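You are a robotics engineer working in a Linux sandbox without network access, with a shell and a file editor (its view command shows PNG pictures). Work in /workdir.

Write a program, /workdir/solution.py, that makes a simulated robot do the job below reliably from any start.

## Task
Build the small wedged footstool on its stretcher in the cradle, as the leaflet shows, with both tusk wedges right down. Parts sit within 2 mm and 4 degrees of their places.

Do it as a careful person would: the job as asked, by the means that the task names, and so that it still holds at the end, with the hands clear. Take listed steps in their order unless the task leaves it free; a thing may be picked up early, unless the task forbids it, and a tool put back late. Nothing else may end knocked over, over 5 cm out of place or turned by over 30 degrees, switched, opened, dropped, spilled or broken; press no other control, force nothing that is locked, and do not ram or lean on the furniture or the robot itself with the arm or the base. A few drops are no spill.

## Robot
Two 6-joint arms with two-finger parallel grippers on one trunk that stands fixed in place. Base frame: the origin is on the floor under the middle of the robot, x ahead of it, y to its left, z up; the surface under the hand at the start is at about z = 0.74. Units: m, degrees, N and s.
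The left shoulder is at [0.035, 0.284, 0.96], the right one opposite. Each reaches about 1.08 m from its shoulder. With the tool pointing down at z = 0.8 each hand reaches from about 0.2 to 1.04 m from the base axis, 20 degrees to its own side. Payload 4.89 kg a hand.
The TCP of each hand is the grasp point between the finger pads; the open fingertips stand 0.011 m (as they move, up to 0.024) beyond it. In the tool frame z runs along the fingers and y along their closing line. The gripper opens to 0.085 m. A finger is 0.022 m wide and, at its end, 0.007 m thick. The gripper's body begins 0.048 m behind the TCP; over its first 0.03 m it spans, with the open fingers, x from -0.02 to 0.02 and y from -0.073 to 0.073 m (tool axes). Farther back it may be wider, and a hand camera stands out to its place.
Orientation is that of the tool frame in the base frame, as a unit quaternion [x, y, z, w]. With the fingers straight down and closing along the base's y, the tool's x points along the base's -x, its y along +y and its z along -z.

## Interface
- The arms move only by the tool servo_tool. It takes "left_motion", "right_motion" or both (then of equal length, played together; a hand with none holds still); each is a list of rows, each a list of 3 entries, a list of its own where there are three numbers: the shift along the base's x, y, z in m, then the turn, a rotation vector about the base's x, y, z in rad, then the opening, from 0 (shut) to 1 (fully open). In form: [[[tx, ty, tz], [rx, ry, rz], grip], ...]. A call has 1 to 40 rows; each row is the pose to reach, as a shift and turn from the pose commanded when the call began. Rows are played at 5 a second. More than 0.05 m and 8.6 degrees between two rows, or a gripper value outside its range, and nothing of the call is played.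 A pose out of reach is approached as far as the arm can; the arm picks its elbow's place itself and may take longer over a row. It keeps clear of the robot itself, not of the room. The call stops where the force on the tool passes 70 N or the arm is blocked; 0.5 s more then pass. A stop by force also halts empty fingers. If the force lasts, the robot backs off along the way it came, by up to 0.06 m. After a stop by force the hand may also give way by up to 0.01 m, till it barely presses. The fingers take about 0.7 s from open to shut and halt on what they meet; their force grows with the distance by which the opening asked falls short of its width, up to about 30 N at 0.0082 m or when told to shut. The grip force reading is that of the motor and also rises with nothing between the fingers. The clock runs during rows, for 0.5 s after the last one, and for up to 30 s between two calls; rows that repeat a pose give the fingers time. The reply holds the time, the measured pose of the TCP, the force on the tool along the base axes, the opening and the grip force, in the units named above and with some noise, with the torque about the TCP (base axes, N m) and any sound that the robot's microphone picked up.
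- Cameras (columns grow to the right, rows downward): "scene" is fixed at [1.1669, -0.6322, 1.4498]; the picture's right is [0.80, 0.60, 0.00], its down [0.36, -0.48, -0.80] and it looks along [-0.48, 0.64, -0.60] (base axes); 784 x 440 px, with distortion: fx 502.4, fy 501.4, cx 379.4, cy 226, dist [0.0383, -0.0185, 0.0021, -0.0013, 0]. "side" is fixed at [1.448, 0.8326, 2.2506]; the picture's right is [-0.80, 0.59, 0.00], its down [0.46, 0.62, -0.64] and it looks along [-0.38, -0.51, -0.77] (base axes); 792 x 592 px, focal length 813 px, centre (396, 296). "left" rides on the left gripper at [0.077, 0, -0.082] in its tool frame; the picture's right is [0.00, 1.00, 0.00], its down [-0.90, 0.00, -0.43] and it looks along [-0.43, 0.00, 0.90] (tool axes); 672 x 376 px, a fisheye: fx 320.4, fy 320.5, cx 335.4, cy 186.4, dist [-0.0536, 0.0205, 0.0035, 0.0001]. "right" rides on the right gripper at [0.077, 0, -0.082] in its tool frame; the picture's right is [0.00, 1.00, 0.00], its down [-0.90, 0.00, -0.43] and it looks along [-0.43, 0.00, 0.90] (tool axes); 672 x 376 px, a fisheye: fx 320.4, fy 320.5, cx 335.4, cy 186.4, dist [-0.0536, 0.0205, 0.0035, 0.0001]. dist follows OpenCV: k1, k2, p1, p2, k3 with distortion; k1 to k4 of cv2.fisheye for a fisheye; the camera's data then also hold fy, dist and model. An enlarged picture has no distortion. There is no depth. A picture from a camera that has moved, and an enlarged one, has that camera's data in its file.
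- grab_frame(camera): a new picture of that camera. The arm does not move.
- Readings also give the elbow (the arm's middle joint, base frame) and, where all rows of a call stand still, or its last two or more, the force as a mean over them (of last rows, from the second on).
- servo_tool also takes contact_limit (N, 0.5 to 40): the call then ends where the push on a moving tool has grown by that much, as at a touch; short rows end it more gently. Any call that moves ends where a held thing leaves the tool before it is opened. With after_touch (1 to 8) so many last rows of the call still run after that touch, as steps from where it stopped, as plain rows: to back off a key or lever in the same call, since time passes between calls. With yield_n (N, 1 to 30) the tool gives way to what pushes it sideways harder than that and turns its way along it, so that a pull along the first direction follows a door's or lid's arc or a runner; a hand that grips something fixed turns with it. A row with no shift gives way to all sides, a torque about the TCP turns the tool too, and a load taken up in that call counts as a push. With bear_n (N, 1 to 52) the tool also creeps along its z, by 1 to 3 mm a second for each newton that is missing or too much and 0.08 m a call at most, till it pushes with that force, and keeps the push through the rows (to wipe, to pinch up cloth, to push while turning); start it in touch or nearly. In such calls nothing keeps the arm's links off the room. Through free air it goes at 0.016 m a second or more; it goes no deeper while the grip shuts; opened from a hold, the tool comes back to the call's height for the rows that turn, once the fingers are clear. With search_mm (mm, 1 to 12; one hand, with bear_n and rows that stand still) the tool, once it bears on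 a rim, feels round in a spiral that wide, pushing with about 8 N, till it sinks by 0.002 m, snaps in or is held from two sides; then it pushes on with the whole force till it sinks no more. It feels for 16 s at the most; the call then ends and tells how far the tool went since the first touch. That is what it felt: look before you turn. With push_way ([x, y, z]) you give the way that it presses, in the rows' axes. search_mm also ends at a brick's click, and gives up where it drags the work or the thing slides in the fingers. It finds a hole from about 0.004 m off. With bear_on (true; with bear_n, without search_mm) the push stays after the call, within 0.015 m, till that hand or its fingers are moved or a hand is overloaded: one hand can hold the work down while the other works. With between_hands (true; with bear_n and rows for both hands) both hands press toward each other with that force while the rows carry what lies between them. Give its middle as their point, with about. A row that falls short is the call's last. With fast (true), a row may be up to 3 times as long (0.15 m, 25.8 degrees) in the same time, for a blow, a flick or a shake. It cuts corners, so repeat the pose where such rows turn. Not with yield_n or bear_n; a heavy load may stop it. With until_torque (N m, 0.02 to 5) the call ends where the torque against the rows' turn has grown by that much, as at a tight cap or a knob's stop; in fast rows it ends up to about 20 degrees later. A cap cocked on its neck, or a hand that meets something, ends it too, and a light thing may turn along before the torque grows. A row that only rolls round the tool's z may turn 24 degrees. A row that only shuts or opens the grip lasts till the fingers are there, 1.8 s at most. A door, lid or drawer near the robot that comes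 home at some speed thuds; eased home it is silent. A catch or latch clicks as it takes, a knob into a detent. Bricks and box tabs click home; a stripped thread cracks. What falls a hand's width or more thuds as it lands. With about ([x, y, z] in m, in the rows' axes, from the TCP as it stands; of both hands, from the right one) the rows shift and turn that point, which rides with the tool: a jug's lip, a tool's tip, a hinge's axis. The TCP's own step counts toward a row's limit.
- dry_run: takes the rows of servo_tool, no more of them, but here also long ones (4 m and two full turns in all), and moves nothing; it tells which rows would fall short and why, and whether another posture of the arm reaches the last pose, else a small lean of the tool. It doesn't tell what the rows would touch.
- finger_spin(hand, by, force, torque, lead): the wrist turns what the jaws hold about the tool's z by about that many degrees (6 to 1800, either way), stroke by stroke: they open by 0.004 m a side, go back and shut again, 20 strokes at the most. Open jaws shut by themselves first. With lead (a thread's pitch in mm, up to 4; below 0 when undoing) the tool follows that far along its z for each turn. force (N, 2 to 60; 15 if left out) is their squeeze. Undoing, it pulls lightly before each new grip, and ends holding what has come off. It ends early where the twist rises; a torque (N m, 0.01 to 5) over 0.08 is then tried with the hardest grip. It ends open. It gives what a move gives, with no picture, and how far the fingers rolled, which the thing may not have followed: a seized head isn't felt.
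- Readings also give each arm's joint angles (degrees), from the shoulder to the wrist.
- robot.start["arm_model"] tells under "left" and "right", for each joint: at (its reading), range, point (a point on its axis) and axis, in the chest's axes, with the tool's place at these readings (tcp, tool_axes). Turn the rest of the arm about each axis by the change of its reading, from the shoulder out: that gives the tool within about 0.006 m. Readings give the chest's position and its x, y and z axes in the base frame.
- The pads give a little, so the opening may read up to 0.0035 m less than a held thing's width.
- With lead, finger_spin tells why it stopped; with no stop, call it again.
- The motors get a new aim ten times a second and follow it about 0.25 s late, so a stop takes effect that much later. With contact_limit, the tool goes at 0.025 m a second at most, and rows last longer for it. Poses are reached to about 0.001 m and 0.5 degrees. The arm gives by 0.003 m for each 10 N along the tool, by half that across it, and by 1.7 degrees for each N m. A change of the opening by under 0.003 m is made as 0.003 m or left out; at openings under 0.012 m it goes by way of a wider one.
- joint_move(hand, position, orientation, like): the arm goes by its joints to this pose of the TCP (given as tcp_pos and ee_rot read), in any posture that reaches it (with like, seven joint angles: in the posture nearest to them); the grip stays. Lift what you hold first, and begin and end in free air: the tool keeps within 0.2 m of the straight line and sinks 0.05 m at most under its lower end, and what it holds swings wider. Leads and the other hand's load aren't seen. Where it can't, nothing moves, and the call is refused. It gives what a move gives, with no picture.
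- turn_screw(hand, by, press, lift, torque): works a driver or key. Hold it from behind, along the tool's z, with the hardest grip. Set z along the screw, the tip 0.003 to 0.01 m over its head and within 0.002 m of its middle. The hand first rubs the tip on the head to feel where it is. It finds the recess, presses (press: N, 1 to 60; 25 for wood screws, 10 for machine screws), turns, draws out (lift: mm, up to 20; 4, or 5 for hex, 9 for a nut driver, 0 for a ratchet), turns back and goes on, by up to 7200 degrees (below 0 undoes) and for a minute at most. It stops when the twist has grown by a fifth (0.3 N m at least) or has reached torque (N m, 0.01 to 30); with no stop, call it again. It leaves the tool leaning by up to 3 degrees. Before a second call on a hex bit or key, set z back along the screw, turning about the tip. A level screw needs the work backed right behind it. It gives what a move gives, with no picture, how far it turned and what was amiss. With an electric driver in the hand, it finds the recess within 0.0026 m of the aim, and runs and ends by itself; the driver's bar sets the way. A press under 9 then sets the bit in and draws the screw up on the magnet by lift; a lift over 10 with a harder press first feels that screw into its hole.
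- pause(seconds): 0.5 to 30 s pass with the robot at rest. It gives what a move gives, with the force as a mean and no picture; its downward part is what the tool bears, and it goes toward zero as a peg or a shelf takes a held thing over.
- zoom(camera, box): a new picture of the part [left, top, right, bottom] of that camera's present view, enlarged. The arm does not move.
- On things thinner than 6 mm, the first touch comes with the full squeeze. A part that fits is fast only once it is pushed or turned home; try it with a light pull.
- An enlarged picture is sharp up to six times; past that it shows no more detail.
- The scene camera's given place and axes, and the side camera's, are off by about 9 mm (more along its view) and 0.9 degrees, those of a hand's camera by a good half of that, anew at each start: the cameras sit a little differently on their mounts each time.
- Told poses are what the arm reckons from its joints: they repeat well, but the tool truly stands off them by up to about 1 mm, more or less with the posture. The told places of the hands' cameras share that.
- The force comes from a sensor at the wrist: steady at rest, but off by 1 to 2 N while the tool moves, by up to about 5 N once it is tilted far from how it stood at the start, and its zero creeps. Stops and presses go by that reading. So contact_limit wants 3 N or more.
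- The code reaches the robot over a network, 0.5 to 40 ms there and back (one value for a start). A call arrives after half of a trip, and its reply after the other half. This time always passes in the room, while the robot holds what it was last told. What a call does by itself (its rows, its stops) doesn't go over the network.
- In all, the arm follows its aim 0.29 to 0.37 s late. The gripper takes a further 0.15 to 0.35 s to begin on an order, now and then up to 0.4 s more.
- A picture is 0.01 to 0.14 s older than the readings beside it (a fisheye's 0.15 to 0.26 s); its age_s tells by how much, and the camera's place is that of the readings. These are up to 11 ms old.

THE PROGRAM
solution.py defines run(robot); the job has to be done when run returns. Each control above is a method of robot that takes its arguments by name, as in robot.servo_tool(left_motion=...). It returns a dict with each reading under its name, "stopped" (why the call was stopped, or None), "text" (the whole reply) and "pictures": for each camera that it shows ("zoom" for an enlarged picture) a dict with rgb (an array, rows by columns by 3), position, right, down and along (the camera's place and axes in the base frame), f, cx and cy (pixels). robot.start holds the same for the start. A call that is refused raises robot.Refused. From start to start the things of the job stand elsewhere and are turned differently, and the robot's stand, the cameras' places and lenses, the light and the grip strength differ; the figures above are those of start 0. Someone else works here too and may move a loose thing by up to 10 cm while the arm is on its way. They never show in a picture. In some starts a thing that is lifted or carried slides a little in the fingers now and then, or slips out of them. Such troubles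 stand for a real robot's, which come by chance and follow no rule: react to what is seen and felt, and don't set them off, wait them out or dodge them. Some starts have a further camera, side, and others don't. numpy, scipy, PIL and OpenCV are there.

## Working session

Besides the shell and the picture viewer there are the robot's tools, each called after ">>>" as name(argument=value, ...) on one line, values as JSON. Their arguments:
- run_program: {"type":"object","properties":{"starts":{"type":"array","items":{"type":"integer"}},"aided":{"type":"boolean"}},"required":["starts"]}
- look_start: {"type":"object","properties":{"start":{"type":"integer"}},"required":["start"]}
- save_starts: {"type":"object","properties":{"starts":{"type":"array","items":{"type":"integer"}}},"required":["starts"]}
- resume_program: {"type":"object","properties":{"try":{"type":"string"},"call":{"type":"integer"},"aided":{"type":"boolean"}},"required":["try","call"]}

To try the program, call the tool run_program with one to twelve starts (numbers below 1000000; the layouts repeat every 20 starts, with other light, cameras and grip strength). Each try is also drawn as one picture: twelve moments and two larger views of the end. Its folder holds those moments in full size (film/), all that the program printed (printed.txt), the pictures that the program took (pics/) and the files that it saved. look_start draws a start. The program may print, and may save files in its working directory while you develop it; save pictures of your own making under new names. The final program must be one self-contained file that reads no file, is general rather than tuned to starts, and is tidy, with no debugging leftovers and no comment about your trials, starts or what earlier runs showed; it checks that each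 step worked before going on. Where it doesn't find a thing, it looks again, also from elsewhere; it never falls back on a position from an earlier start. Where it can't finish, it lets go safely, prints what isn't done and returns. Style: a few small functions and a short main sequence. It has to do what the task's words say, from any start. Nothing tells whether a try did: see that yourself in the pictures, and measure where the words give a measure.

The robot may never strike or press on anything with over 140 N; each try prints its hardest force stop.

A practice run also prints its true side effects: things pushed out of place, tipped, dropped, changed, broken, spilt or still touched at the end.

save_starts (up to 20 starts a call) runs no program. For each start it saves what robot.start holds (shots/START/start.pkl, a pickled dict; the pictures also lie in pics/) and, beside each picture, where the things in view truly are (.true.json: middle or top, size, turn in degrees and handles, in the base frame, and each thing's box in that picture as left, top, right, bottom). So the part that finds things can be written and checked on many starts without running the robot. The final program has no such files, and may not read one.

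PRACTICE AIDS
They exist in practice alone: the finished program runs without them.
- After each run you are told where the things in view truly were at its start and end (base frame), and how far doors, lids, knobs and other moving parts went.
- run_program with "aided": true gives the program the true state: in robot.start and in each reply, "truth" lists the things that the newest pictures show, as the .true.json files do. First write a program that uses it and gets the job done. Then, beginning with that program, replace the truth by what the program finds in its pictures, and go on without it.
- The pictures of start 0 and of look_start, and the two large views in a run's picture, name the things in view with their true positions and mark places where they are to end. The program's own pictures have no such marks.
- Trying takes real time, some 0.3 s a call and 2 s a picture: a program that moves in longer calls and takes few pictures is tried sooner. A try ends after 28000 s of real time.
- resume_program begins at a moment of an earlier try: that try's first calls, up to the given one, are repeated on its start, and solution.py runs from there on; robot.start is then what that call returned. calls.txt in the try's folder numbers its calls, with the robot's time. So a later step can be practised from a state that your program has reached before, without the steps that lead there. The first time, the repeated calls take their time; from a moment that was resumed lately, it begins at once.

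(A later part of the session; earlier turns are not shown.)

```bash
cd /workdir; ls; ls dev src runs; wc -l src/*; cat src/10_geometry* src/20_models*
```

```text
__pycache__
dev
pics
runs
shots
solution.py
src
start0
tmp
dev:
around.sh
br.sh
build.sh
c1.py
c2.py
c3.py
drop.py
ed.py
flip.py
lay.py
lg.sh
off.py
ortho.py
ov.py
p1.py
p2.py
p3.py
p4.py
p5.py
p6.py
p7.py
p8.py
pics.sh
rec.py
s1.py
sheet.py
stats.py
t1.py
t2.py
t3.py
t4.py
trace.py
v1.py
x_base.py
x_peek.py
x_survey.py

runs:
002_start0
003_start0
004_start0
005_start0
006_start0
007_start10
007_start11
007_start2
007_start5
007_start6
007_start8
008_start4
009_start4
010_start21
010_start22
010_start23
010_start24
010_start25
010_start26
010_start27
010_start28
010_start29
010_start30
010_start41
010_start44
011_start0
012_start0
012_start4
013_start1
013_start10
013_start12
013_start13
013_start14
013_start2
013_start3
013_start4
013_start5
013_start6
013_start7
013_start9
014_start10
014_start11
014_start12
014_start15
014_start16
014_start17
014_start18
014_start19
014_start21
014_start23
014_start24
014_start8
015_start12
016_start12
017_start32
017_start35
017_start43
017_start45
017_start47
017_start49
017_start50
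017_start52
017_start61
017_start63
017_start64
017_start84
018_start0
018_start1
018_start11
018_start13
018_start2
018_start3
018_start4
018_start5
018_start6
018_start7
018_start8
018_start9
019_start2
020_start0
020_start1
020_start11
020_start13
020_start2
020_start3
020_start4
020_start5
020_start6
020_start7
020_start8
020_start9
021_start5
022_start1

src:
10_geometry.py
20_models.py
30_vision.py
40_arm.py
50_space.py
60_find.py
70_handle.py
80_job.py
  171 src/10_geometry.py
  100 src/20_models.py
  248 src/30_vision.py
  103 src/40_arm.py
  143 src/50_space.py
  127 src/60_find.py
  269 src/70_handle.py
  173 src/80_job.py
 1334 total
"""Builds the wedged footstool: both ends onto the stretcher, both tusk wedges, then the seat.

Solid models of the parts are fitted to the edges in the cameras' pictures; the same models serve to
choose grasps and paths. Poses are 4 x 4 matrices in metres, the models' corners are in millimetres.
"""
from collections import namedtuple
from contextlib import contextmanager, suppress
from functools import cached_property, lru_cache, partial
from itertools import combinations, product

import cv2
import numpy as np
from scipy.ndimage import maximum_filter1d
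from scipy.optimize import least_squares
from scipy.spatial import ConvexHull, cKDTree
from scipy.spatial.transform import Rotation

MM = 0.001
X, Y, Z = np.eye(3)
RNG = np.random.default_rng(0)


class Mishap(Exception):
    """A step did not go as it should."""


def first(candidates):
    """The first of the candidates that is of any use, or None."""
    return next(filter(None, candidates), None)


# ---------------------------------------------------------------- geometry

def pose(place=(0, 0, 0), turn=(0, 0, 0)):
    """The pose with this place and this rotation vector (degrees)."""
    result = np.eye(4)
    result[:3, :3] = Rotation.from_rotvec(turn, degrees=True).as_matrix()
    result[:3, 3] = place
    return result


def shift(x=0, y=0, z=0):
    return pose(np.array([x, y, z]) * MM)


def turn(x=0, y=0, z=0):
    return pose(turn=(x, y, z))


def inv(at):
    return np.linalg.inv(at)


def apply(at, points):
    """Points carried by one pose, or by each of a stack of poses."""
    return np.atleast_2d(points) @ np.swapaxes(at[..., :3, :3], -1, -2) + at[..., None, :3, 3]


def turn_of(at):
    return Rotation.from_matrix(at[..., :3, :3]).as_rotvec(degrees=True)


def nudged(at, step):
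    """The pose shifted by step[:3] (m) and turned about its own origin by step[3:] (rad)."""
    result = np.broadcast_to(at, step.shape[:-1] + (4, 4)).copy()
    result[..., :3, :3] = Rotation.from_rotvec(step[..., 3:]).as_matrix() @ result[..., :3, :3]
    result[..., :3, 3] += step[..., :3]
    return result


def step_between(a, b):
    """The step that nudges pose a to pose b."""
    return np.r_[b[:3, 3] - a[:3, 3], np.radians(turn_of(b @ inv(a)))]


def apart(a, b):
    """Distance (mm) and angle (degrees) between two poses."""
    return np.linalg.norm(a[:3, 3] - b[:3, 3]) / MM, np.linalg.norm(turn_of(inv(a) @ b))


def levelled(at):
    """The pose turned the least so that one of its axes stands plumb."""
    axis = at[:3, np.abs(at[2, :3]).argmax()]
    hinge = np.cross(axis * np.sign(axis[2]), Z)
    return nudged(at, np.r_[0, 0, 0, unit(hinge) * np.arcsin(np.linalg.norm(hinge))])


def unit(vectors):
    return vectors / (np.linalg.norm(vectors, axis=-1, keepdims=True) + 1e-12)


def leeway(x, y, z, roll, pitch, yaw):
    """How far a pose may be off, from millimetres and degrees."""
    return np.r_[np.array([x, y, z]) * MM, np.radians([roll, pitch, yaw])]


class Shape:
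    """A union of convex solids, with points sampled along its edges and over its skin."""

    def __init__(self, solids, spacing, half_turns=''):
        self.symmetries = np.array([np.eye(4)] + [turn(**{axis: 180}) for axis in half_turns])
        self.solids = [np.array(corners, float) * MM for corners in solids]
        hulls = [ConvexHull(corners) for corners in self.solids]
        self.planes = [np.unique(hull.equations.round(8), axis=0) for hull in hulls]
        self.corners = np.vstack(self.solids)
        self.edges, self.tangents = self._sample_edges(spacing * MM)
        runs = np.abs(self.tangents).argmax(1)
        self.weights = len(runs) / 3 / np.bincount(runs)[runs].clip(len(runs) / 6)
        self.cloud = np.vstack([self.corners, self.edges, self._sample_skin(hulls)])

    def like(self, at, reference):
        """Of the poses in which the shape looks as it does at this one, the nearest to the reference."""
        return min(at @ self.symmetries, key=lambda variant: apart(variant, reference)[1])

    def resting(self, at):
        """The pose, turned like this one, in which the shape rests on the ground over the origin."""
        return pose(-np.r_[at[:2, 3], apply(at, self.corners)[:, 2].min()]) @ at

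    def distance(self, points):
        """Roughly how far outside the shape the points lie; negative inside."""
        return np.min([(points @ p[:, :3].T + p[:, 3]).max(-1) for p in self.planes], axis=0)

    def hides(self, eye, points):
        """Which of the points the shape hides from the eye."""
        hidden = np.zeros(len(points), bool)
        for planes in self.planes:
            start = planes[:, :3] @ eye + planes[:, 3] + 0.05 * MM
            rate = (points - eye) @ planes[:, :3].T + 1e-12
            enters = np.where(rate < 0, -start / rate, 0).max(1, initial=0)
            leaves = np.where(rate > 0, -start / rate, 1).min(1, initial=1)
            hidden |= enters < leaves
        return hidden

    @cached_property
    def aspects(self):
        """For each of the DIRECTIONS, a choice of the edge points that show from there."""
        shown = [np.flatnonzero(~self.hides(2 * way, self.edges)) for way in DIRECTIONS]
        shares = [np.cumsum(self.weights[points]) / self.weights[points].sum() for points in shown]
        return np.array([points[np.searchsorted(share, np.arange(0.5, 80) / 80)] for points, share in zip(shown, shares)])

    def _sample_edges(self, spacing):
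        points, tangents = [], []
        for corners, planes in zip(self.solids, self.planes):
            on_face = np.abs(corners @ planes[:, :3].T + planes[:, 3]).T < 1e-6
            for one, another in combinations(on_face, 2):
                shared = np.unique(corners[one & another], axis=0)
                if len(shared) > 1:
                    run = shared[-1] - shared[0]
                    count = int(np.linalg.norm(run) / spacing + 0.5)
                    points += [shared[0] + run * (i + 0.5) / count for i in range(count)]
                    tangents += [run / max(count, 1)] * count
        points, tangents = np.array(points), np.array(tangents)
        across = unit(np.cross(tangents, [0.31, 0.53, 0.79]))
        angles = np.linspace(0, np.pi, 8, endpoint=False)[:, None, None]
        ring = 0.05 * MM * (np.cos(angles) * across + np.sin(angles) * unit(np.cross(tangents, across)))
        ahead, behind = self.distance(points + ring) < 0, self.distance(points - ring) < 0
        crease = (ahead == behind).any(0) & ~(ahead & behind).all(0)
        return points[crease], tangents[crease]

    @staticmethod
    def _sample_skin(hulls, count=1000):
        triangles = np.vstack([hull.points[hull.simplices] for hull in hulls])
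        sides = triangles[:, 1:] - triangles[:, :1]
        areas = np.linalg.norm(np.cross(sides[:, 0], sides[:, 1]), axis=1)
        drawn = RNG.choice(len(areas), count, p=areas / areas.sum())
        return np.einsum('nk,nkd->nd', RNG.dirichlet([1, 1, 1], count), triangles[drawn])


DIRECTIONS = unit(np.array([way for way in product((-3, -1, 1, 3), repeat=3) if max(np.abs(way)) == 3]))


# ---------------------------------------------------------------- models

def box(x, y, z):
    """Corners of a box; each extent is a tuple of bounds or a half width."""
    return list(product(*[(-e, e) if np.isscalar(e) else e for e in (x, y, z)]))


def mirrored(axis, *solids):
    flip = np.where(np.arange(3) == axis, -1, 1)
    return [np.array(solid) * sign for solid in solids for sign in (1, flip)]


STRETCHER = Shape([box(75, 12, 24)] + mirrored(
    0, box((75, 92), 12, 15), *mirrored(1, box((92, 111), (4.5, 12), 15)),
    box((111, 124), 12, 15) + box((128,), 11, 12)), spacing=3, half_turns='xyz')
END = Shape([box(9, 12.5, (-50, -13.5)), box(9, 12.5, (17.5, 56))] + mirrored(
    1, box(9, (12.5, 30), (-50, 56)), box(9, (30, 60), (-74, 56)),
    box(9, (23, 45), (56, 71)) + box(7, (25, 43), (74,))), spacing=4, half_turns='z')
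SEAT = Shape(mirrored(1, box(45, (19, 62), 8)) + mirrored(
    0, box((45, 74.5), 62, 8), box((93.5, 120), 62, 8), box((74.5, 93.5), 22.5, 8),
    *mirrored(1, box((74.5, 93.5), (45.5, 62), 8))), spacing=4, half_turns='xyz')
WEDGE = Shape([box(9.4, 8, (13.5, 33.5)),
               box((-9.4, 7.3), 4, (13.5,)) + box((-9.4, 1.9), 4, (-29.5,)) + box((-7.9, 0), 2.5, (-33.5,))], spacing=2)
JIG = Shape([box(170, 430, (-12, 0)),
             box((-46.5, 6.5), 45, (0, 52)), box((-46.5, -32.5), 45, (52, 74)), box((-7.5, 6.5), 45, (52, 74)),
             box((64, 96), (-318, -204), (0, 50)),
             box((-145, -15), (-282.5, -274.5), (0, 14)), box((-145, -15), (-255.5, -247.5), (0, 14)),
             box((-122.5, -114.5), (225, 355), (0, 14)), box((-95.5, -87.5), (225, 355), (0, 14)),
             box((-10, 100), (230, 240), (0, 12)), box((-10, 100), (350, 360), (0, 12))], spacing=8)
LEAFLET = Shape([box((93, 96), 210, (1,)) + box((-47, -44), 210, (265,)), box(96, 210, (0, 1))], spacing=12)

# Where things lie by the jig when the kit is laid out, and where parts belong on the stretcher (right, left).
CRADLE = shift(-20, 0, 76) @ turn(z=90)
RACKS = {STRETCHER: [CRADLE], END: [shift(-80, -265, 74) @ turn(z=90), shift(-105, 290, 74)],
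         SEAT: [shift(45, 295, 20) @ turn(z=90)], WEDGE: [shift(80, y, 36.5) @ turn(z=90) for y in (-290.5, -230.5)]}
LEAFLET_PLACE = shift(-290, 0, -12)
TENONS = [turn(z=180), turn()]
HOMES = {END: [tenon @ shift(84, 0, -2) for tenon in TENONS], SEAT: [shift(0, 0, 62)],
         WEDGE: [tenon @ shift(102.5, 0, 1.5) for tenon in TENONS]}


def fingertip(gap):
    """How far the fingertips stand beyond the TCP at this opening (mm)."""
    return np.sqrt(57 ** 2 - (gap / 2 - 5) ** 2) * 0.92 - 28.5


@lru_cache
def hand_shape(gap, with_camera=True):
    """Gripper, wrist and camera in the tool frame, at this opening (whole mm)."""
    pad, tip = gap / 2, fingertip(gap)
    finger = [box(11, (pad, pad + 7.5), (tip - 38, tip - 3)) + box(8, (pad, pad + 7.5), (tip,)),
              box(7.5, (pad + 7.5, pad + 13), (tip - 7,)) + box(7.5, (pad + 7.5, pad + 18), (tip - 38,)),
              box(18, (pad + 1, pad + 30), (tip - 36,)) + box(20, (4, 58 + gap * 0.18), (-48, -78))]
    wrist = [(44 * np.cos(a), 44 * np.sin(a), z) for a in np.arange(8) * np.pi / 4 for z in (-78, -290)]
    body = [box(20, 40, (-48, -78)), box((-62, -20), 22, (-72, -120)), wrist]
    return Shape(mirrored(1, *finger) + body + [box((55, 102), 20, (-78, -135))] * with_camera, spacing=4)


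Grasp = namedtuple('Grasp', 'at width cost')
SLACK = 10


def grasps(point, closing, pointing, width, depths, leans, cost):
    """Grasps that close along one axis of a part and reach past the point along another, leaning about the first.
    Those that are listed first, and have the camera on the side of closing x pointing, cost least."""
    frame = pose(np.array(point) * MM, turn_of(np.column_stack([np.cross(closing, pointing), closing, pointing])))
    return [Grasp(frame @ turn(y=lean) @ turn(z=flip) @ shift(z=depth - fingertip(width)), width,
                  cost + abs(lean) / 4 + flip / 15 + 2 * (depths[0] - depth))
            for depth in depths for lean in {*leans, *np.negative(leans)} for flip in (0, 180)]


def usable(shape, *kinds):
    """The grasps at which the open hand is clear of the part, on all its like sides."""
    return [grasp._replace(at=symmetry @ grasp.at) for grasp in sum(kinds, [])
            if shape.distance(apply(grasp.at, hand_shape(round(grasp.width) + SLACK).cloud)).min() > MM
            for symmetry in shape.symmetries]


GRASPS = {
    END: usable(END, grasps((0, 0, 45), X, -Z, 18, [24, 15], [0], 0),
                grasps((0, 42, 45), X, unit(-Y - Z), 18, [12], [0, 20, 40], 15),
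                grasps((0, 48, 0), X, -Y, 18, [12], [0, 20, 40], 15),
                grasps((0, 45, -58), X, unit(Z - Y), 18, [12], [0, 20, 40], 25),
                grasps((0, 36.2, 2), Y, X, 47.5, [7], [0, 15, 165, 180], 15),
                grasps((0, 34, 65), Y, -Z, 22, [3, 1], [35, 45, 55], 30),
                grasps((0, 45, -62), Y, X, 30, [7, 3], [0, 30, 150, 180], 50)),
    WEDGE: usable(WEDGE, grasps((5, 0, 23.5), -Y, -Z, 16, [6.5], [0, 10, 17, 24, 31], 0),
                  grasps((0, 0, 23.5), -Y, -Z, 16, [6, 3, 0], [0, 20, 35, 45, 55, 70, 90, 110, 130], 15),
                  grasps((0, 0, 23.5), X, -Z, 18.7, [6, 3, 0], [0, 20, 35, 45, 55, 70, 90, 110, 130], 15),
                  grasps((-3.3, 0, -22), X, Z, 13, [6, 3, 0], [35, 50, 70, 90], 60),
                  grasps((-3.3, 0, -22), Y, Z, 8, [4, 1, -2], [35, 50, 70, 90], 60),
                  *[grasps((-3, 0, 0), Z, way, 67, [5, 2], [0, 20, 40], 70) for way in (X, -X, Y, -Y)]),
    SEAT: usable(SEAT, grasps((0, 40.5, 0), Y, -Z, 43, [15, 6, 3], [0, 15, 30], 0),
                 grasps((0, 50, 0), Z, -Y, 16, [14], [0, 25, 50], 45),
                 grasps((108, 0, 0), Z, -X, 16, [14], [0, 25, 50], 65)),
    STRETCHER: usable(STRETCHER, grasps((0, 0, 14), Y, -Z, 24, [12], [0, 20, 40], 0),
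                      grasps((0, 0, 0), Z, Y, 48, [10], [0, 20, 40], 10)),
}
```

```bash
cd /workdir; cat src/30_vision* src/40_arm*
```

```text
# ---------------------------------------------------------------- vision

class Body:
    """A shape at a pose: in the base frame, or in the tool frame of the arm that holds it."""

    def __init__(self, name, shape, at):
        self.name, self.shape, self.at, self.holder = name, shape, at, None

    def frame(self, view):
        """The frame that the pose is given in, as it stood for a picture."""
        return view.tools[self.holder] if self.holder else np.eye(4)

    def placed(self, view):
        return self.frame(view) @ self.at

    def settle(self):
        """Takes a free body that seems all but level to be so; tells whether it is."""
        level = not self.holder and apart(self.at, levelled(self.at))[1] < 2
        if level:
            self.at = levelled(self.at)
        return level

    def clashes(self, scene):
        """Whether a free body reaches well into another free part."""
        points = apply(self.at, self.shape.edges)
        others = [body for body in scene if body is not self and body.shape in GRASPS and not body.holder]
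        return not self.holder and any(body.shape.distance(apply(inv(body.at), points)).min() < -3 * MM for body in others)


class View:
    """An undistorted picture by a hand's camera, with the hands as they stood when it was taken."""

    def __init__(self, arm, picture, arms):
        self.arm, self.told, self.sway = arm, camera_pose(picture), np.zeros(6)
        self.focal, self.centre = picture['f'], np.array([picture['cx'], picture['cy']]) - 0.5
        self.image = cv2.GaussianBlur(np.asarray(picture['rgb'], np.float32), (0, 0), 1.0)
        self.extent = np.array(self.image.shape[1::-1])
        self.tools = {each: each.tool for each in arms}
        self.hands = [Body('hand', hand_shape(round(each.gap), each is not arm), each.tool) for each in arms]
        self.map_edges()

    @property
    def at(self):
        return self.told @ nudged(np.eye(4), self.arm.mount_error + self.sway)

    def project(self, points):
        local = apply(inv(self.at), points)
        return self.focal * local[..., :2] / np.maximum(local[..., 2:], 0.01) + self.centre

    def visible_edges(self, body, scene):
        """Those edge points of the body that lie in the picture, hidden by neither a body nor a hand."""
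        points = apply(body.placed(self), body.shape.edges)
        pixels = self.project(points)
        seen = ((pixels > 6) & (pixels < self.extent - 7)).all(1)
        for other in dict.fromkeys([body] + scene + self.hands):
            back = inv(other.placed(self))
            seen[seen] = ~other.shape.hides((back @ self.at)[:3, 3], apply(back, points[seen]))
        return np.flatnonzero(seen)

    def map_edges(self, explained=()):
        """Notes, for twelve directions, how far each pixel is from an edge that faces that way and that
        belongs to none of the explained bodies."""
        image = np.log(cv2.GaussianBlur(self.image, (0, 0), 1.0) + 30) * 1000
        slopes = [cv2.Sobel(image, cv2.CV_32F, *order).astype(np.int16) for order in ((1, 0), (0, 1))]
        edges = cv2.Canny(*slopes, 130, 260, L2gradient=True)
        for body in explained:
            chosen = self.visible_edges(body, explained)
            strokes = body.shape.edges[chosen, None] + body.shape.tangents[chosen, None] * [[-0.5], [0.5]]
            cv2.polylines(edges, np.int32(self.project(apply(body.placed(self), strokes)) + 0.5), False, 0, 5)
        rows, columns = np.nonzero(edges)
        doubled = ((slopes[0][rows, columns] + 1j * slopes[1][rows, columns]) ** 2).sum(1)
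        plain = np.ones((12, *edges.shape), np.uint8)
        plain[:, rows, columns] = np.abs(np.angle(doubled * np.exp(-1j * np.arange(12)[:, None] * np.pi / 6))) > 0.5
        self.edge_distances = np.uint8([np.minimum(cv2.distanceTransform(way, cv2.DIST_L2, 3), 255) for way in plain])
        self.edge_distances[:, [0, -1]] = self.edge_distances[:, :, [0, -1]] = 255

    def likeness(self, shape, seen, reach):
        """For each pose in the camera's frame, the share of the shape's edges with one like them within reach."""
        seen = np.float32(seen)
        aspect = shape.aspects[np.argmin(np.einsum('nji,nj->ni', seen[:, :3, :3], seen[:, :3, 3]) @ DIRECTIONS.T, 1)]
        x, y, z = apply(seen, np.float32(shape.edges)[aspect]).T
        dx, dy, dz = (np.float32(shape.tangents)[aspect] @ seen[:, :3, :3].swapaxes(1, 2)).T
        scale = self.focal / np.maximum(z, 0.01)
        column = np.clip(x * scale + self.centre[0] + 0.5, 0, self.extent[0] - 1).astype(int)
        row = np.clip(y * scale + self.centre[1] + 0.5, 0, self.extent[1] - 1).astype(int)
        way = np.rint(np.arctan2(z * dx - x * dz, y * dz - z * dy) * 12 / np.pi).astype(int)
        alike, unlike = (np.maximum(1 - self.edge_distances[(way + k) % 12, row, column] / (reach * MM * scale + 1), 0)
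                         for k in (0, 6))
        return (alike - 0.5 * unlike).mean(0)

    def edge_offsets(self, pixels, normals, reach):
        """Offset (px) of the likeliest edge along each normal within its reach, and its clarity (0 to 1)."""
        steps = np.arange(-int(reach.max()) - 3, int(reach.max()) + 4)
        along = normals[:, ::-1] * [1, -1]
        lines = pixels[:, None] + steps[:, None] * normals[:, None]
        colours = np.mean([cv2.remap(self.image, (lines + k * along[:, None]).astype(np.float32), None,
                                     cv2.INTER_LINEAR, borderMode=cv2.BORDER_REPLICATE) for k in (-3, -1, 1, 3)], 0)
        slope = np.linalg.norm(colours[:, 2:] - colours[:, :-2], axis=2)
        before, here, after = slope[:, :-2], slope[:, 1:-1], slope[:, 2:]
        offsets = steps[2:-2] + 0.5 * (after - before) / np.maximum(2 * here - before - after, 1e-6)
        contrast = here / (np.linalg.norm(colours[:, 2:-2], axis=2) + 60)
        clarity = contrast ** 2 / (contrast ** 2 + 0.03 ** 2)
        clarity *= (here >= before) & (here > after) & (np.abs(offsets) < reach[:, None])
        best = np.arange(len(pixels)), np.argmax(clarity * np.exp(-(offsets / reach[:, None]) ** 2), axis=1)
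        return offsets[best] * (clarity[best] > 0), clarity[best]

    def match(self, body, chosen, reach):
        """Matches chosen edge points: misses (m), clarities, a pixel's size there (m), and how the misses
        depend on a nudge of the body and of the camera."""
        placed, eye = body.placed(self), self.at
        points = apply(placed, body.shape.edges[chosen])
        local = apply(inv(eye), points)
        across = unit(np.cross(local, body.shape.tangents[chosen] @ placed[:3, :3].T @ eye[:3, :3]))
        pixel = local[:, 2] / self.focal * np.linalg.norm(across[:, :2], axis=1) + 1e-9
        offsets, clarity = self.edge_offsets(self.project(points), unit(across[:, :2]), np.clip(reach / pixel, 2, 80))
        frame = eye[:3, :3].T @ placed[:3, :3] @ body.at[:3, :3].T
        lever = body.shape.edges[chosen] @ body.at[:3, :3].T
        by_body = np.hstack([across @ frame, np.cross(lever, across @ frame)])
        return offsets * pixel, clarity, pixel, by_body, -np.hstack([across, np.cross(local, across)])


SEEN, SURE = 0.42, 0.55
SWAY = leeway(0.25, 0.25, 0.25, 0.03, 0.03, 0.03)
MOUNT_PLAY = leeway(5, 5, 5, 0.6, 0.6, 0.6)


def fit(views, free, scene, reaches=(2.5, 1.5, 0.8)):
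    """Fits the bodies, and the cameras of any arms, that free gives a leeway to the pictures' edges, which are
    sought within ever shorter reaches (mm)."""
    bodies = [item for item in free if isinstance(item, Body)]
    slots = {item: np.arange(6) + 6 * i for i, item in enumerate([*free, *views])}
    prior = np.concatenate([free.get(item, SWAY) for item in slots]) ** -2.0
    moved = np.zeros(len(prior))
    for view in views:
        view.sway = np.zeros(6)
    for reach in np.array(reaches) * MM:
        pairs = [(view, body, view.visible_edges(body, scene)) for view in views for body in bodies]
        for _ in range(3):
            normal, pull = np.diag(prior), -prior * moved
            for view, body, chosen in (pair for pair in pairs if len(pair[2])):
                miss, clarity, pixel, by_body, by_camera = view.match(body, chosen, reach)
                items = [item for item in (body, view, view.arm) if item in slots]
                slot = np.concatenate([slots[item] for item in items])
                rows = np.hstack([by_body] + [by_camera] * (len(items) - 1))
                scale = np.maximum(reach / 2.5, 0.8 * pixel)
                weight = clarity / (1 + (miss / scale) ** 2) ** 2 / (1.5 * scale) ** 2
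                normal[np.ix_(slot, slot)] += rows.T * weight @ rows
                pull[slot] += rows.T @ (weight * miss)
            step = np.linalg.solve(normal, pull)
            moved += step
            for item, slot in slots.items():
                if item in bodies:
                    item.at = nudged(item.at, step[slot])
                elif item in views:
                    item.sway += step[slot]
                else:
                    item.mount_error += step[slot]


def support(views, body, scene):
    """The share of the body's visible edges that the pictures confirm."""
    confirmed, total = 0, 10
    for view in views:
        chosen = view.visible_edges(body, scene)
        if len(chosen):
            miss, clarity, pixel, _, _ = view.match(body, chosen, 0.8 * MM)
            confirmed += body.shape.weights[chosen] @ (clarity * np.exp(-(miss / np.maximum(0.5 * MM, 1.2 * pixel)) ** 2))
            total += body.shape.weights[chosen].sum()
    return confirmed / total


def scattered(at, spread, count):
    return nudged(at, RNG.normal(size=(count, 6)) * spread)


def sift(rate, poses, stride, reach):
    """Lets many guessed poses climb toward a higher rating in ever shorter random strides, dropping the poorest
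    as they go. The best come first."""
    for count, rounds in ((1500, 8), (400, 15), (120, 25), (40, 30)):
        scores = np.concatenate([rate(poses[i:i + 2000], reach) for i in range(0, len(poses), 2000)])
        best = np.argsort(-scores)[:min(count, len(poses) // 3)]
        poses, scores = poses[best], scores[best]
        for _ in range(rounds):
            tried = scattered(poses, stride * (RNG.random((len(poses), 6)) < 0.5), len(poses))
            rated = rate(tried, reach)
            poses[rated > scores], scores = tried[rated > scores], np.maximum(rated, scores)
        stride, reach = stride * 0.55, reach * 0.6
    return poses[np.argsort(-scores)]


def rating(views, body):
    """Rates poses of the body by all the pictures."""
    return lambda poses, reach: sum(view.likeness(body.shape, inv(view.at) @ body.frame(view) @ poses, reach)
                                    for view in views)


def best_fit(views, body, scene, guesses, play):
    """Fits the body from each guess and keeps the best pose, in doubt a level one that clashes with no other part;
    tells its support."""
    results = []
    for guess in guesses:
        body.at = guess
        fit(views, {body: play}, scene)
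        confirmed = support(views, body, scene)
        results.append((confirmed + 0.04 * body.settle() - 0.15 * body.clashes(scene), confirmed, body.at))
    _, confirmed, body.at = max(results, key=lambda result: result[0])
    return confirmed


def track(views, body, scene, play):
    """Follows a body that has moved by about the play at most, or somewhat farther straight up or down; tells
    its support."""
    before = body.at
    spreads = zip(play * [[1, 1, 1, 1, 1, 1], [1, 1, 1, 0, 0, 0], [0.1, 0.1, 2, 0, 0, 0]], (2000, 2000, 300))
    nearby = [sift(rating(views, body), scattered(before, spread, count), spread / 2, 8)[0] for spread, count in spreads]
    confirmed = best_fit(views, body, scene, [before] + nearby, play / 3)
    if confirmed < SEEN:
        body.at = before
    return confirmed


def calibrate(views, jig):
    """Finds how the cameras sit on their mounts: the jig is sought in each picture alone, then all are reconciled."""
    play = {jig: leeway(15, 15, 15, 0.02, 0.02, 1.5), **{view.arm: MOUNT_PLAY for view in views}}
    marks = []
    for view in views:
        alone = sift(rating([view], jig), scattered(jig.at, play[jig], 1000), leeway(4, 4, 4, 0.4, 0.4, 0.5), 16)[0]
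        points = JIG.edges[view.visible_edges(jig, [])][::10]
        marks.append((view, points, view.project(apply(alone, points))))

    def misses(steps, guess=jig.at):
        for item, step in zip(play, steps.reshape(-1, 6)):
            if item is jig:
                jig.at = nudged(guess, step * play[jig])
            else:
                item.mount_error = step * MOUNT_PLAY
        return np.concatenate([steps] + [(view.project(apply(jig.at, points)) - pixels).ravel() / 3
                                         for view, points, pixels in marks])

    misses(least_squares(misses, np.zeros(6 * len(play)), loss='soft_l1').x)
    fit(views, play, [], (6, 4, 3, 2))


def camera_pose(picture):
    axes = np.column_stack([picture[key] for key in ('right', 'down', 'along')])
    return pose(picture['position'], turn_of(axes))


# ---------------------------------------------------------------- arms

class Arm:
    """An arm with its gripper and its camera; side is 1 on the left and -1 on the right."""
    UPPER, FORE, OFFSET, WRIST, HAND = 0.425, 0.392, 0.134, 0.1, 0.242
    BERTHS = np.repeat([0.105, 0.095, 0.075, 0.08, 0.08], 8)

    def __init__(self, robot, name, side):
        self.robot, self.name, self.side = robot, name, side
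        self.base = np.add(robot.start['chest position'], robot.start['arm_model'][name]['point'][0])
        self.read(robot.start)
        self.lens = robot.grab_frame(camera=name)['pictures'][name]
        self.mount, self.mount_error = inv(self.tool) @ camera_pose(self.lens), np.zeros(6)
        self.opening = min(self.gap / 85, 1)
        self.rest = pose(self.base + [0.47, 0, 0.14], (0, 180, 0))

    def read(self, reply):
        turned = Rotation.from_quat(reply[f'{self.name}_ee_rot']).as_rotvec(degrees=True)
        self.tool = pose(reply[f'{self.name}_tcp_pos'], turned)
        self.gap = max(reply[f'{self.name}_finger_gap'] / MM, 0)
        self.force = np.array(reply[f'{self.name}_wrist_force'])

    def play(self, steps, **options):
        """Plays one call's rows and tells why it stopped, if it did."""
        rows = [[list(step[:3]), list(step[3:]), self.opening] for step in steps]
        reply = self.robot.servo_tool(**{f'{self.name}_motion': rows}, **options)
        self.read(reply)
        return reply['stopped']

    def move(self, *path, speed=200, touch=None):
        """Goes through the poses at up to this speed (mm/s). Tells whether a touch of so many newtons ended it."""
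        poses = [self.tool]
        for target in path:
            last, (distance, angle) = poses[-1], apart(poses[-1], target)
            count = int(max(distance * 5 / speed, angle / min(8, speed / 10))) + 1
            poses += [nudged(last, step_between(last, target) * (k + 1) / count) for k in range(count)]
        poses += poses[-1:] * 2
        for done in range(0, len(poses) - 1, 22):
            steps = [step_between(poses[done], target) for target in poses[done + 1:done + 23]]
            stopped = self.play(steps, **({'contact_limit': touch} if touch else {}))
            if stopped and (not touch or 'left the tool' in stopped):
                raise Mishap(stopped)
            if stopped:
                return True
        return False

    def grip(self, gap):
        """Drives the fingers to this gap (mm)."""
        if self.opening != min(gap / 85, 1):
            self.opening = min(gap / 85, 1)
            self.play(np.zeros((3, 6)))

    def picture(self, target, radius):
        """An enlarged picture of what lies within this radius (mm) of the target."""
        ray = apply(inv(self.tool @ self.mount), target)[0]
        extent = np.array(self.lens['rgb'].shape[1::-1])
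        middle = [self.lens['cx'], self.lens['cy']] + self.lens['f'] * unit(ray[:2]) * np.arccos(unit(ray)[2])
        middle = np.clip(middle, 60, extent - 60)
        half = np.clip(self.lens['f'] * np.arctan(radius * MM / np.linalg.norm(ray)), 56, 240)
        half = np.minimum(half, np.minimum(middle, extent - middle))
        corners = [int(edge) for edge in (*middle - half, *middle + half)]
        return self.robot.zoom(camera=self.name, box=corners)['pictures']['zoom']

    def wrist_axes(self, places, pointing):
        """For TCPs and the ways that the fingers point: the wrist, the elbow's axis and the middle wrist joint's."""
        wrist = places - self.HAND * pointing
        x, y, _ = (wrist - self.base).T
        heading = np.arctan2(y, x) + self.side * np.arcsin(np.minimum(self.OFFSET / np.hypot(x, y), 1))
        across = np.stack([-np.sin(heading), np.cos(heading), 0 * heading], -1)
        return wrist, across, unit(np.cross(pointing, across))

    def roll(self, tools):
        """The angle (degrees) of the last joint at these poses of the tool."""
        ahead = self.wrist_axes(tools[:, :3, 3], tools[:, :3, 2])[2]
        return np.degrees(np.arctan2((ahead * tools[:, :3, 1]).sum(1), -(ahead * tools[:, :3, 0]).sum(1)))

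    def posture(self, tools):
        """For poses of the tool: points along the arm's links, and how much of its range it needs (1 is all)."""
        wrist, across, ahead = self.wrist_axes(tools[:, :3, 3], tools[:, :3, 2])
        inward = -self.side * self.OFFSET * across
        span = wrist - self.WRIST * ahead - inward - self.base
        length = np.linalg.norm(span, axis=1, keepdims=True)
        along = np.minimum((self.UPPER ** 2 - self.FORE ** 2 + length ** 2) / (2 * length), self.UPPER)
        elbow = self.base + unit(span) * along + np.cross(unit(span), across) * np.sqrt(self.UPPER ** 2 - along ** 2)
        joints = [self.base + inward, elbow + inward, elbow, self.base + span, self.base + span + inward, wrist]
        links = np.hstack([np.linspace(a, b, 8, axis=1) for a, b in zip(joints, joints[1:])])
        sideways = np.abs((across * tools[:, :3, 2]).sum(1))
        return links, np.max([length[:, 0] / 0.812, np.abs(self.roll(tools)) / 166, sideways / 0.91], axis=0)

    def way(self, start, target, spacing):
        """Poses in a straight line from start to target, turning the way that the last joint allows."""
        rolls = self.roll(np.array([start, target]))
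        distance, angle = apart(start, target)
        count = int(max(distance, 5 * angle, 5 * np.ptp(rolls)) / spacing) + 2
        places, pointing = (np.linspace(start[:3, k], target[:3, k], count) for k in (3, 2))
        pointing, roll = unit(pointing), np.radians(np.linspace(*rolls, count))[:, None]
        ahead = self.wrist_axes(places, pointing)[2]
        x = -np.cos(roll) * ahead - np.sin(roll) * np.cross(pointing, ahead)
        tools = np.tile(np.eye(4), (count, 1, 1))
        tools[:, :3] = np.stack([x, np.cross(pointing, x), pointing, places], -1)
        return tools
```

```bash
cd /workdir; cat src/50_space* src/60_find*
```

```text
# ---------------------------------------------------------------- the workplace

class Relief:
    """A height map of the table and of bodies on it, all grown by a margin (mm)."""

    def __init__(self, jig, bodies, margin):
        self.origin = jig.at[:2, 3] - 0.7
        self.heights = np.full((1400, 1400), jig.at[2, 3] + (margin - 12) * MM, np.float32)
        for body in bodies:
            for corners, planes in zip(body.shape.solids, body.shape.planes):
                corners, (a, b, c, d) = apply(body.at, corners), (planes @ inv(body.at)).T
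                low, high = self.cells(corners.min(0) - margin * MM), self.cells(corners.max(0) + margin * MM) + 1
                x, y = (self.origin[k] + np.arange(low[k], high[k]) * MM for k in (0, 1))
                crossing = (margin * MM - d - a * x[:, None, None] - b * y[:, None]) / (c + 1e-9)
                top, bottom = crossing[..., c > -1e-9].min(2), crossing[..., c < -1e-9].max(2)
                patch = self.heights[low[0]:high[0], low[1]:high[1]]
                patch[:] = np.maximum(patch, np.where(top > bottom, top, 0))

    def cells(self, points):
        return np.clip((points[..., :2] - self.origin) / MM + 0.5, 0, 1399).astype(int)

    def lift(self, poses, cloud):
        """How far a cloud of points has to be raised from each of the poses to be clear."""
        lifts = [np.zeros(0)]
        for done in range(0, len(poses), 100):
            points = apply(poses[done:done + 100], cloud)
            cells = self.cells(points)
            lifts.append((self.heights[cells[..., 0], cells[..., 1]] - points[..., 2]).max(1, initial=0))
        return np.concatenate(lifts)


class Shop:
    """The arms, and the things where they are thought to be."""

    def __init__(self, robot):
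        self.arms = [Arm(robot, 'right', -1), Arm(robot, 'left', 1)]
        self.jig, self.leaflet = Body('jig', JIG, np.eye(4)), Body('leaflet', LEAFLET, LEAFLET_PLACE)
        self.stretcher, self.seat = Body('stretcher', STRETCHER, CRADLE), Body('seat', SEAT, RACKS[SEAT][0])
        self.ends = [Body('end', END, rack) for rack in RACKS[END]]
        self.wedges = [Body('wedge', WEDGE, rack) for rack in RACKS[WEDGE]]
        self.parts = [self.stretcher, *self.ends, self.seat, *self.wedges]
        self.bodies = [self.jig, self.leaflet, *self.parts]
        self.driven, self.mishaps = set(), 0

    def standing(self, but=None):
        return [body for body in self.bodies if body is not but and not body.holder]

    def mounted(self, but=()):
        """The stretcher and the parts that are on it."""
        return [part for part in self.parts if part not in but and apart(part.at, self.stretcher.at)[0] < 125]

    def relief(self, margin, but=None):
        return Relief(self.jig, self.standing(but), margin)

    def other(self, arm):
        return self.arms[arm is self.arms[0]]

    def nearest_arms(self, part):
        return sorted(self.arms, key=lambda arm: -arm.side * part.at[1, 3])

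    def allows(self, arm, tools):
        """Which poses of the tool the arm reaches with its links clear of the things and of the other arm, and
        without straying toward whatever stands beside the jig. An empty hand keeps a little of its range in reserve."""
        links, strain = arm.posture(tools)
        other, share = self.other(arm), 1 if any(part.holder is arm for part in self.parts) else 0.992
        things = cKDTree(np.vstack([apply(body.at, body.shape.cloud) for body in self.standing()]))
        limb = cKDTree(np.vstack([other.posture(other.tool[None])[0][0], apply(other.tool, [0, 0, -0.12])]))
        clear = things.query(links, distance_upper_bound=arm.BERTHS.max())[0] >= arm.BERTHS
        clear &= np.isinf(limb.query(links, distance_upper_bound=0.15)[0])
        bound = max(arm.side * self.jig.at[1, 3] + 0.58, arm.side * arm.rest[1, 3] + arm.OFFSET)
        return (strain < share) & (clear & (arm.side * links[..., 1] < bound)).all(1)

    def view(self, arm, target, radius):
        return View(arm, arm.picture(target, radius), self.arms)


def route(shop, arm, start, target, cloud, relief, spacing):
    """A path that rises just enough for the cloud to clear the relief; None if the arm can't follow it."""
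    way = arm.way(start, target, spacing)
    lift = relief.lift(way, cloud)
    needed = np.maximum(way[:, 2, 3], maximum_filter1d((way[:, 2, 3] + lift) * (lift > 0), 3))
    needed = np.minimum(np.maximum.accumulate(needed), np.maximum.accumulate(needed[::-1])[::-1])
    astray = not shop.allows(arm, start[None])[0]
    for extra in (0, 0.03, 0.06, 0.1):
        way[:, 2, 3] = needed + extra
        allowed = np.r_[shop.allows(arm, way[1:-1]), True]
        if allowed[allowed.argmax() if astray else 0:].all():
            return list(way)
    return None


def travel(shop, arm, target):
    """Takes an empty hand to the target, well clear of everything."""
    if max(apart(arm.tool, target)) < 2:
        return
    cloud = hand_shape(round(arm.gap)).cloud
    path = first(route(shop, arm, arm.tool, target, cloud, shop.relief(margin), margin) for margin in (30, 15, 8))
    if not path:
        raise Mishap(f'there is no free way for the {arm.name} hand')
    arm.move(*path, target)
    if max(apart(arm.tool, target)) > 4 or np.linalg.norm(arm.force) > 12:
        raise Mishap(f'the {arm.name} hand was held up')


def ball_round(points, border):
    """Centre and radius (mm) of a ball that holds the points with this border."""
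    centre = (points.min(0) + points.max(0)) / 2
    return centre, np.linalg.norm(points - centre, axis=1).max() / MM + border


def viewpoints(shop, arm, target):
    """Poses of the tool above everything on the table from which its camera has the target in plain sight."""
    leans = [turn(y=-15), turn(), turn(y=22), turn(x=22), turn(x=-22)]
    tools = np.array([turn(z=yaw) @ turn(y=180) @ lean for yaw in range(0, 360, 20) for lean in leans])
    sight = tools[:, :3, :3] @ unit(np.array([-3, 0, 4]))
    offset = tools[:, :3, :3] @ arm.mount[:3, 3]
    height = shop.jig.at[2, 3] + 0.29 + offset[:, 2:] - target[2]
    tools[:, :3, 3] = target + sight * height / sight[:, 2:] - offset
    return tools[shop.allows(arm, tools) & (shop.relief(20).lift(tools, hand_shape(85).cloud) == 0)]


def look_round(shop, arm, clouds, count, border=25):
    """Pictures of the clouds of points from several sides, chosen so that none of the clouds is hidden, and with
    the hand leaning in different ways."""
    target, radius = ball_round(np.vstack(clouds), border)
    tools = viewpoints(shop, arm, target)
    eyes = (tools @ arm.mount)[:, :3, 3]
    points = np.vstack([RNG.choice(cloud, 80) for cloud in clouds])
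    hidden = [[body.shape.hides(eye, apply(inv(body.at), points)) for eye in apply(inv(body.at), eyes)]
              for body in shop.standing()]
    merit = np.prod(1.02 - np.any(hidden, axis=0).reshape(-1, len(clouds), 80).mean(2), axis=1)
    views = []
    for _ in range(min(count, len(tools))):
        detour = np.abs(arm.roll(tools) - arm.roll(arm.tool[None]))
        best = np.argmax(merit * RNG.uniform(0.9, 1, len(tools)) / (1 + detour / 200))
        travel(shop, arm, tools[best])
        arm.grip(85)
        views.append(shop.view(arm, target, radius))
        merit *= np.minimum(np.linalg.norm(unit(eyes - target) - unit(eyes[best] - target), axis=1), 0.8) ** 2
        merit *= np.linalg.norm(tools[:, 2, :3] - tools[best, 2, :3], axis=1) + 0.1
    return views


# ---------------------------------------------------------------- finding things

SIDES_UP = np.array([turn(), turn(x=180), turn(x=90), turn(x=-90), turn(y=90), turn(y=-90)])
JOSTLED = leeway(5, 5, 3, 2, 2, 3)
STILL = leeway(1, 1, 0.5, 0.3, 0.3, 0.5)


@contextmanager
def riding(parts, base):
    """Keeps the parts in their places on the base while that is located anew."""
    places = [inv(base.at) @ part.at for part in parts]
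    try:
        yield
    finally:
        for part, place in zip(parts, places):
            part.at = base.at @ place


def reconcile(shop, views, bodies, arms=()):
    """Fits the bodies all at once; with the arms' cameras among them, they may all have to shift together."""
    play, reaches = (STILL * [10, 10, 20, 1, 1, 1], (3, 2, 1.5, 1, 0.8)) if arms else (STILL, (1.5, 0.8))
    fit(views, {**dict.fromkeys(bodies, play), **dict.fromkeys(arms, MOUNT_PLAY)}, shop.bodies, reaches)
    for body in bodies:
        body.settle()


def overview(shop):
    """Finds the jig and the leaflet roughly, in wide pictures from high above."""
    views = []
    for arm in shop.arms:
        for ahead, yaw in ((150, 12), (230, 40)):
            above = shift(ahead, -150 * arm.side, 30) @ arm.rest @ turn(z=yaw * arm.side)
            arm.move(scattered(above, leeway(15, 15, 0, 0, 0, 4), 1)[0])
            views.append(shop.view(arm, apply(arm.tool @ arm.mount, Z)[0], 1000))
        arm.move(arm.rest)
    guesses = nudged(shift(800, 0, 752), RNG.uniform(-1, 1, (30000, 6)) * leeway(250, 300, 20, 0, 0, 180))
    shop.jig.at = sift(rating(views, shop.jig), guesses, leeway(15, 15, 6, 0, 0, 2.5), 25)[0]
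    guesses = scattered(shop.jig.at @ LEAFLET_PLACE, leeway(60, 80, 0, 0, 0, 12), 10000)
    shop.leaflet.at = sift(rating(views, shop.leaflet), guesses, leeway(10, 10, 0, 0, 0, 2), 20)[0]
    return views


def survey(shop):
    """Finds everything: each part where it was last, at first in its rack, or else wherever it has got to."""
    with riding(shop.parts, shop.jig):
        wide, views = overview(shop), []
    for arm in shop.arms:
        half = np.array(box(120, (40 * arm.side, 360 * arm.side), (40,))) * MM
        views += look_round(shop, arm, [apply(shop.jig.at, half)], 4)
        travel(shop, arm, arm.rest)
    with riding(shop.parts, shop.jig):
        calibrate(wide + views, shop.jig)
    supports = {part: track(views, part, shop.bodies, JOSTLED) for part in shop.parts}
    reconcile(shop, views, [shop.jig] + [part for part in shop.parts if supports[part] > SURE], shop.arms)
    if any(support([view for view in views if view.arm is arm], shop.jig, shop.bodies) < SEEN for arm in shop.arms):
        raise Mishap('the jig was not made out')
    track(wide + views, shop.leaflet, shop.bodies, leeway(10, 10, 10, 0.01, 0.01, 2))
    for part in sorted(shop.parts, key=supports.get):
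        if supports[part] <= SURE:
            search(shop, views, part)
            seek(shop, part)


def fallen_poses(shop, shape, near, spread, count=50000):
    """Random poses in which the shape lies or leans on the jig, spread (m) round a pose."""
    poses = SIDES_UP[RNG.integers(len(SIDES_UP), size=count)]
    tipped = RNG.random((count, 1)) < 0.5
    poses = nudged(poses, RNG.uniform(-1, 1, (count, 6)) * np.eye(6)[RNG.integers(3, 5, count)] * tipped)
    poses = nudged(poses, RNG.uniform(-np.pi, np.pi, (count, 1)) * np.eye(6)[5])
    poses[:, :2, 3] = near[:2, 3] + RNG.normal(size=(count, 2)) * spread
    propped = RNG.exponential(0.03, count) * (RNG.random(count) < 0.4)
    poses[:, 2, 3] = shop.jig.at[2, 3] + propped - apply(poses, shape.corners)[..., 2].min(1)
    return poses


def likely_poses(shop, views, part, poses):
    """The few different poses, clear of the leaflet with its drawings, to which these lead in the pictures."""
    rate, paper, likely = rating(views, part), Relief(shop.jig, [shop.leaflet], 0), []
    for at in sift(lambda tried, reach: rate(tried, reach) - 100 * paper.lift(tried, part.shape.corners),
                   poses, leeway(8, 8, 5, 8, 8, 10), 12):
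        if all(max(apart(at, part.shape.like(other, at))) > 6 for other in likely):
            likely.append(at)
    return likely[:6] + [likely[0] @ turn(z=180)]


def search(shop, views, part):
    """Looks for the part among the edges that nothing else explains, in its usual places and ever farther from
    where it was last; tells whether it was found."""
    last, others = part.at, shop.standing(but=part)
    for view in views:
        view.map_edges(others)
    guesses = [last] + [shop.jig.at @ rack for rack in RACKS[part.shape]]
    guesses += [shop.stretcher.at @ home @ shift(z=z) for home in HOMES.get(part.shape, []) for z in (0, 4, 18)]
    for spread in (0.04, 0.08, 0.14, 0.22):
        guesses += likely_poses(shop, views, part, fallen_poses(shop, part.shape, last, spread))
        vacant = [at for at in guesses if all(apart(at, body.at)[0] > 12 for body in others)]
        confirmed = best_fit(views, part, others, vacant, leeway(3, 3, 3, 5, 5, 5))
        if confirmed > SURE:
            break
        guesses = [part.at]
    if confirmed < SEEN:
        part.at = last
    return confirmed >= SEEN


def seek(shop, part):
    """Finds a part from close by that is somewhere near where it is thought to be, however it lies."""
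    arm = shop.nearest_arms(part)[0]
    travel(shop, shop.other(arm), shop.other(arm).rest)
    views = look_round(shop, arm, [apply(part.at, part.shape.edges)], 3, border=60)
    travel(shop, arm, arm.rest)
    if not search(shop, views, part):
        raise Mishap(f'the {part.name} was not found')
    part.at = part.shape.like(part.at, shop.jig.at @ RACKS[part.shape][0])


def inspect(shop, arm, parts, count=3):
    """Looks closely at the parts and notes where they are; what else is on the stretcher is taken to go with it."""
    travel(shop, shop.other(arm), shop.other(arm).rest)
    views = look_round(shop, arm, [apply(part.at, part.shape.edges) for part in parts], count)
    with riding(shop.mounted(but=parts), shop.stretcher):
        for part in parts:
            if track(views, part, shop.bodies, JOSTLED) < SEEN:
                raise Mishap(f'the {part.name} is not where it should be')
        reconcile(shop, views, parts)
```

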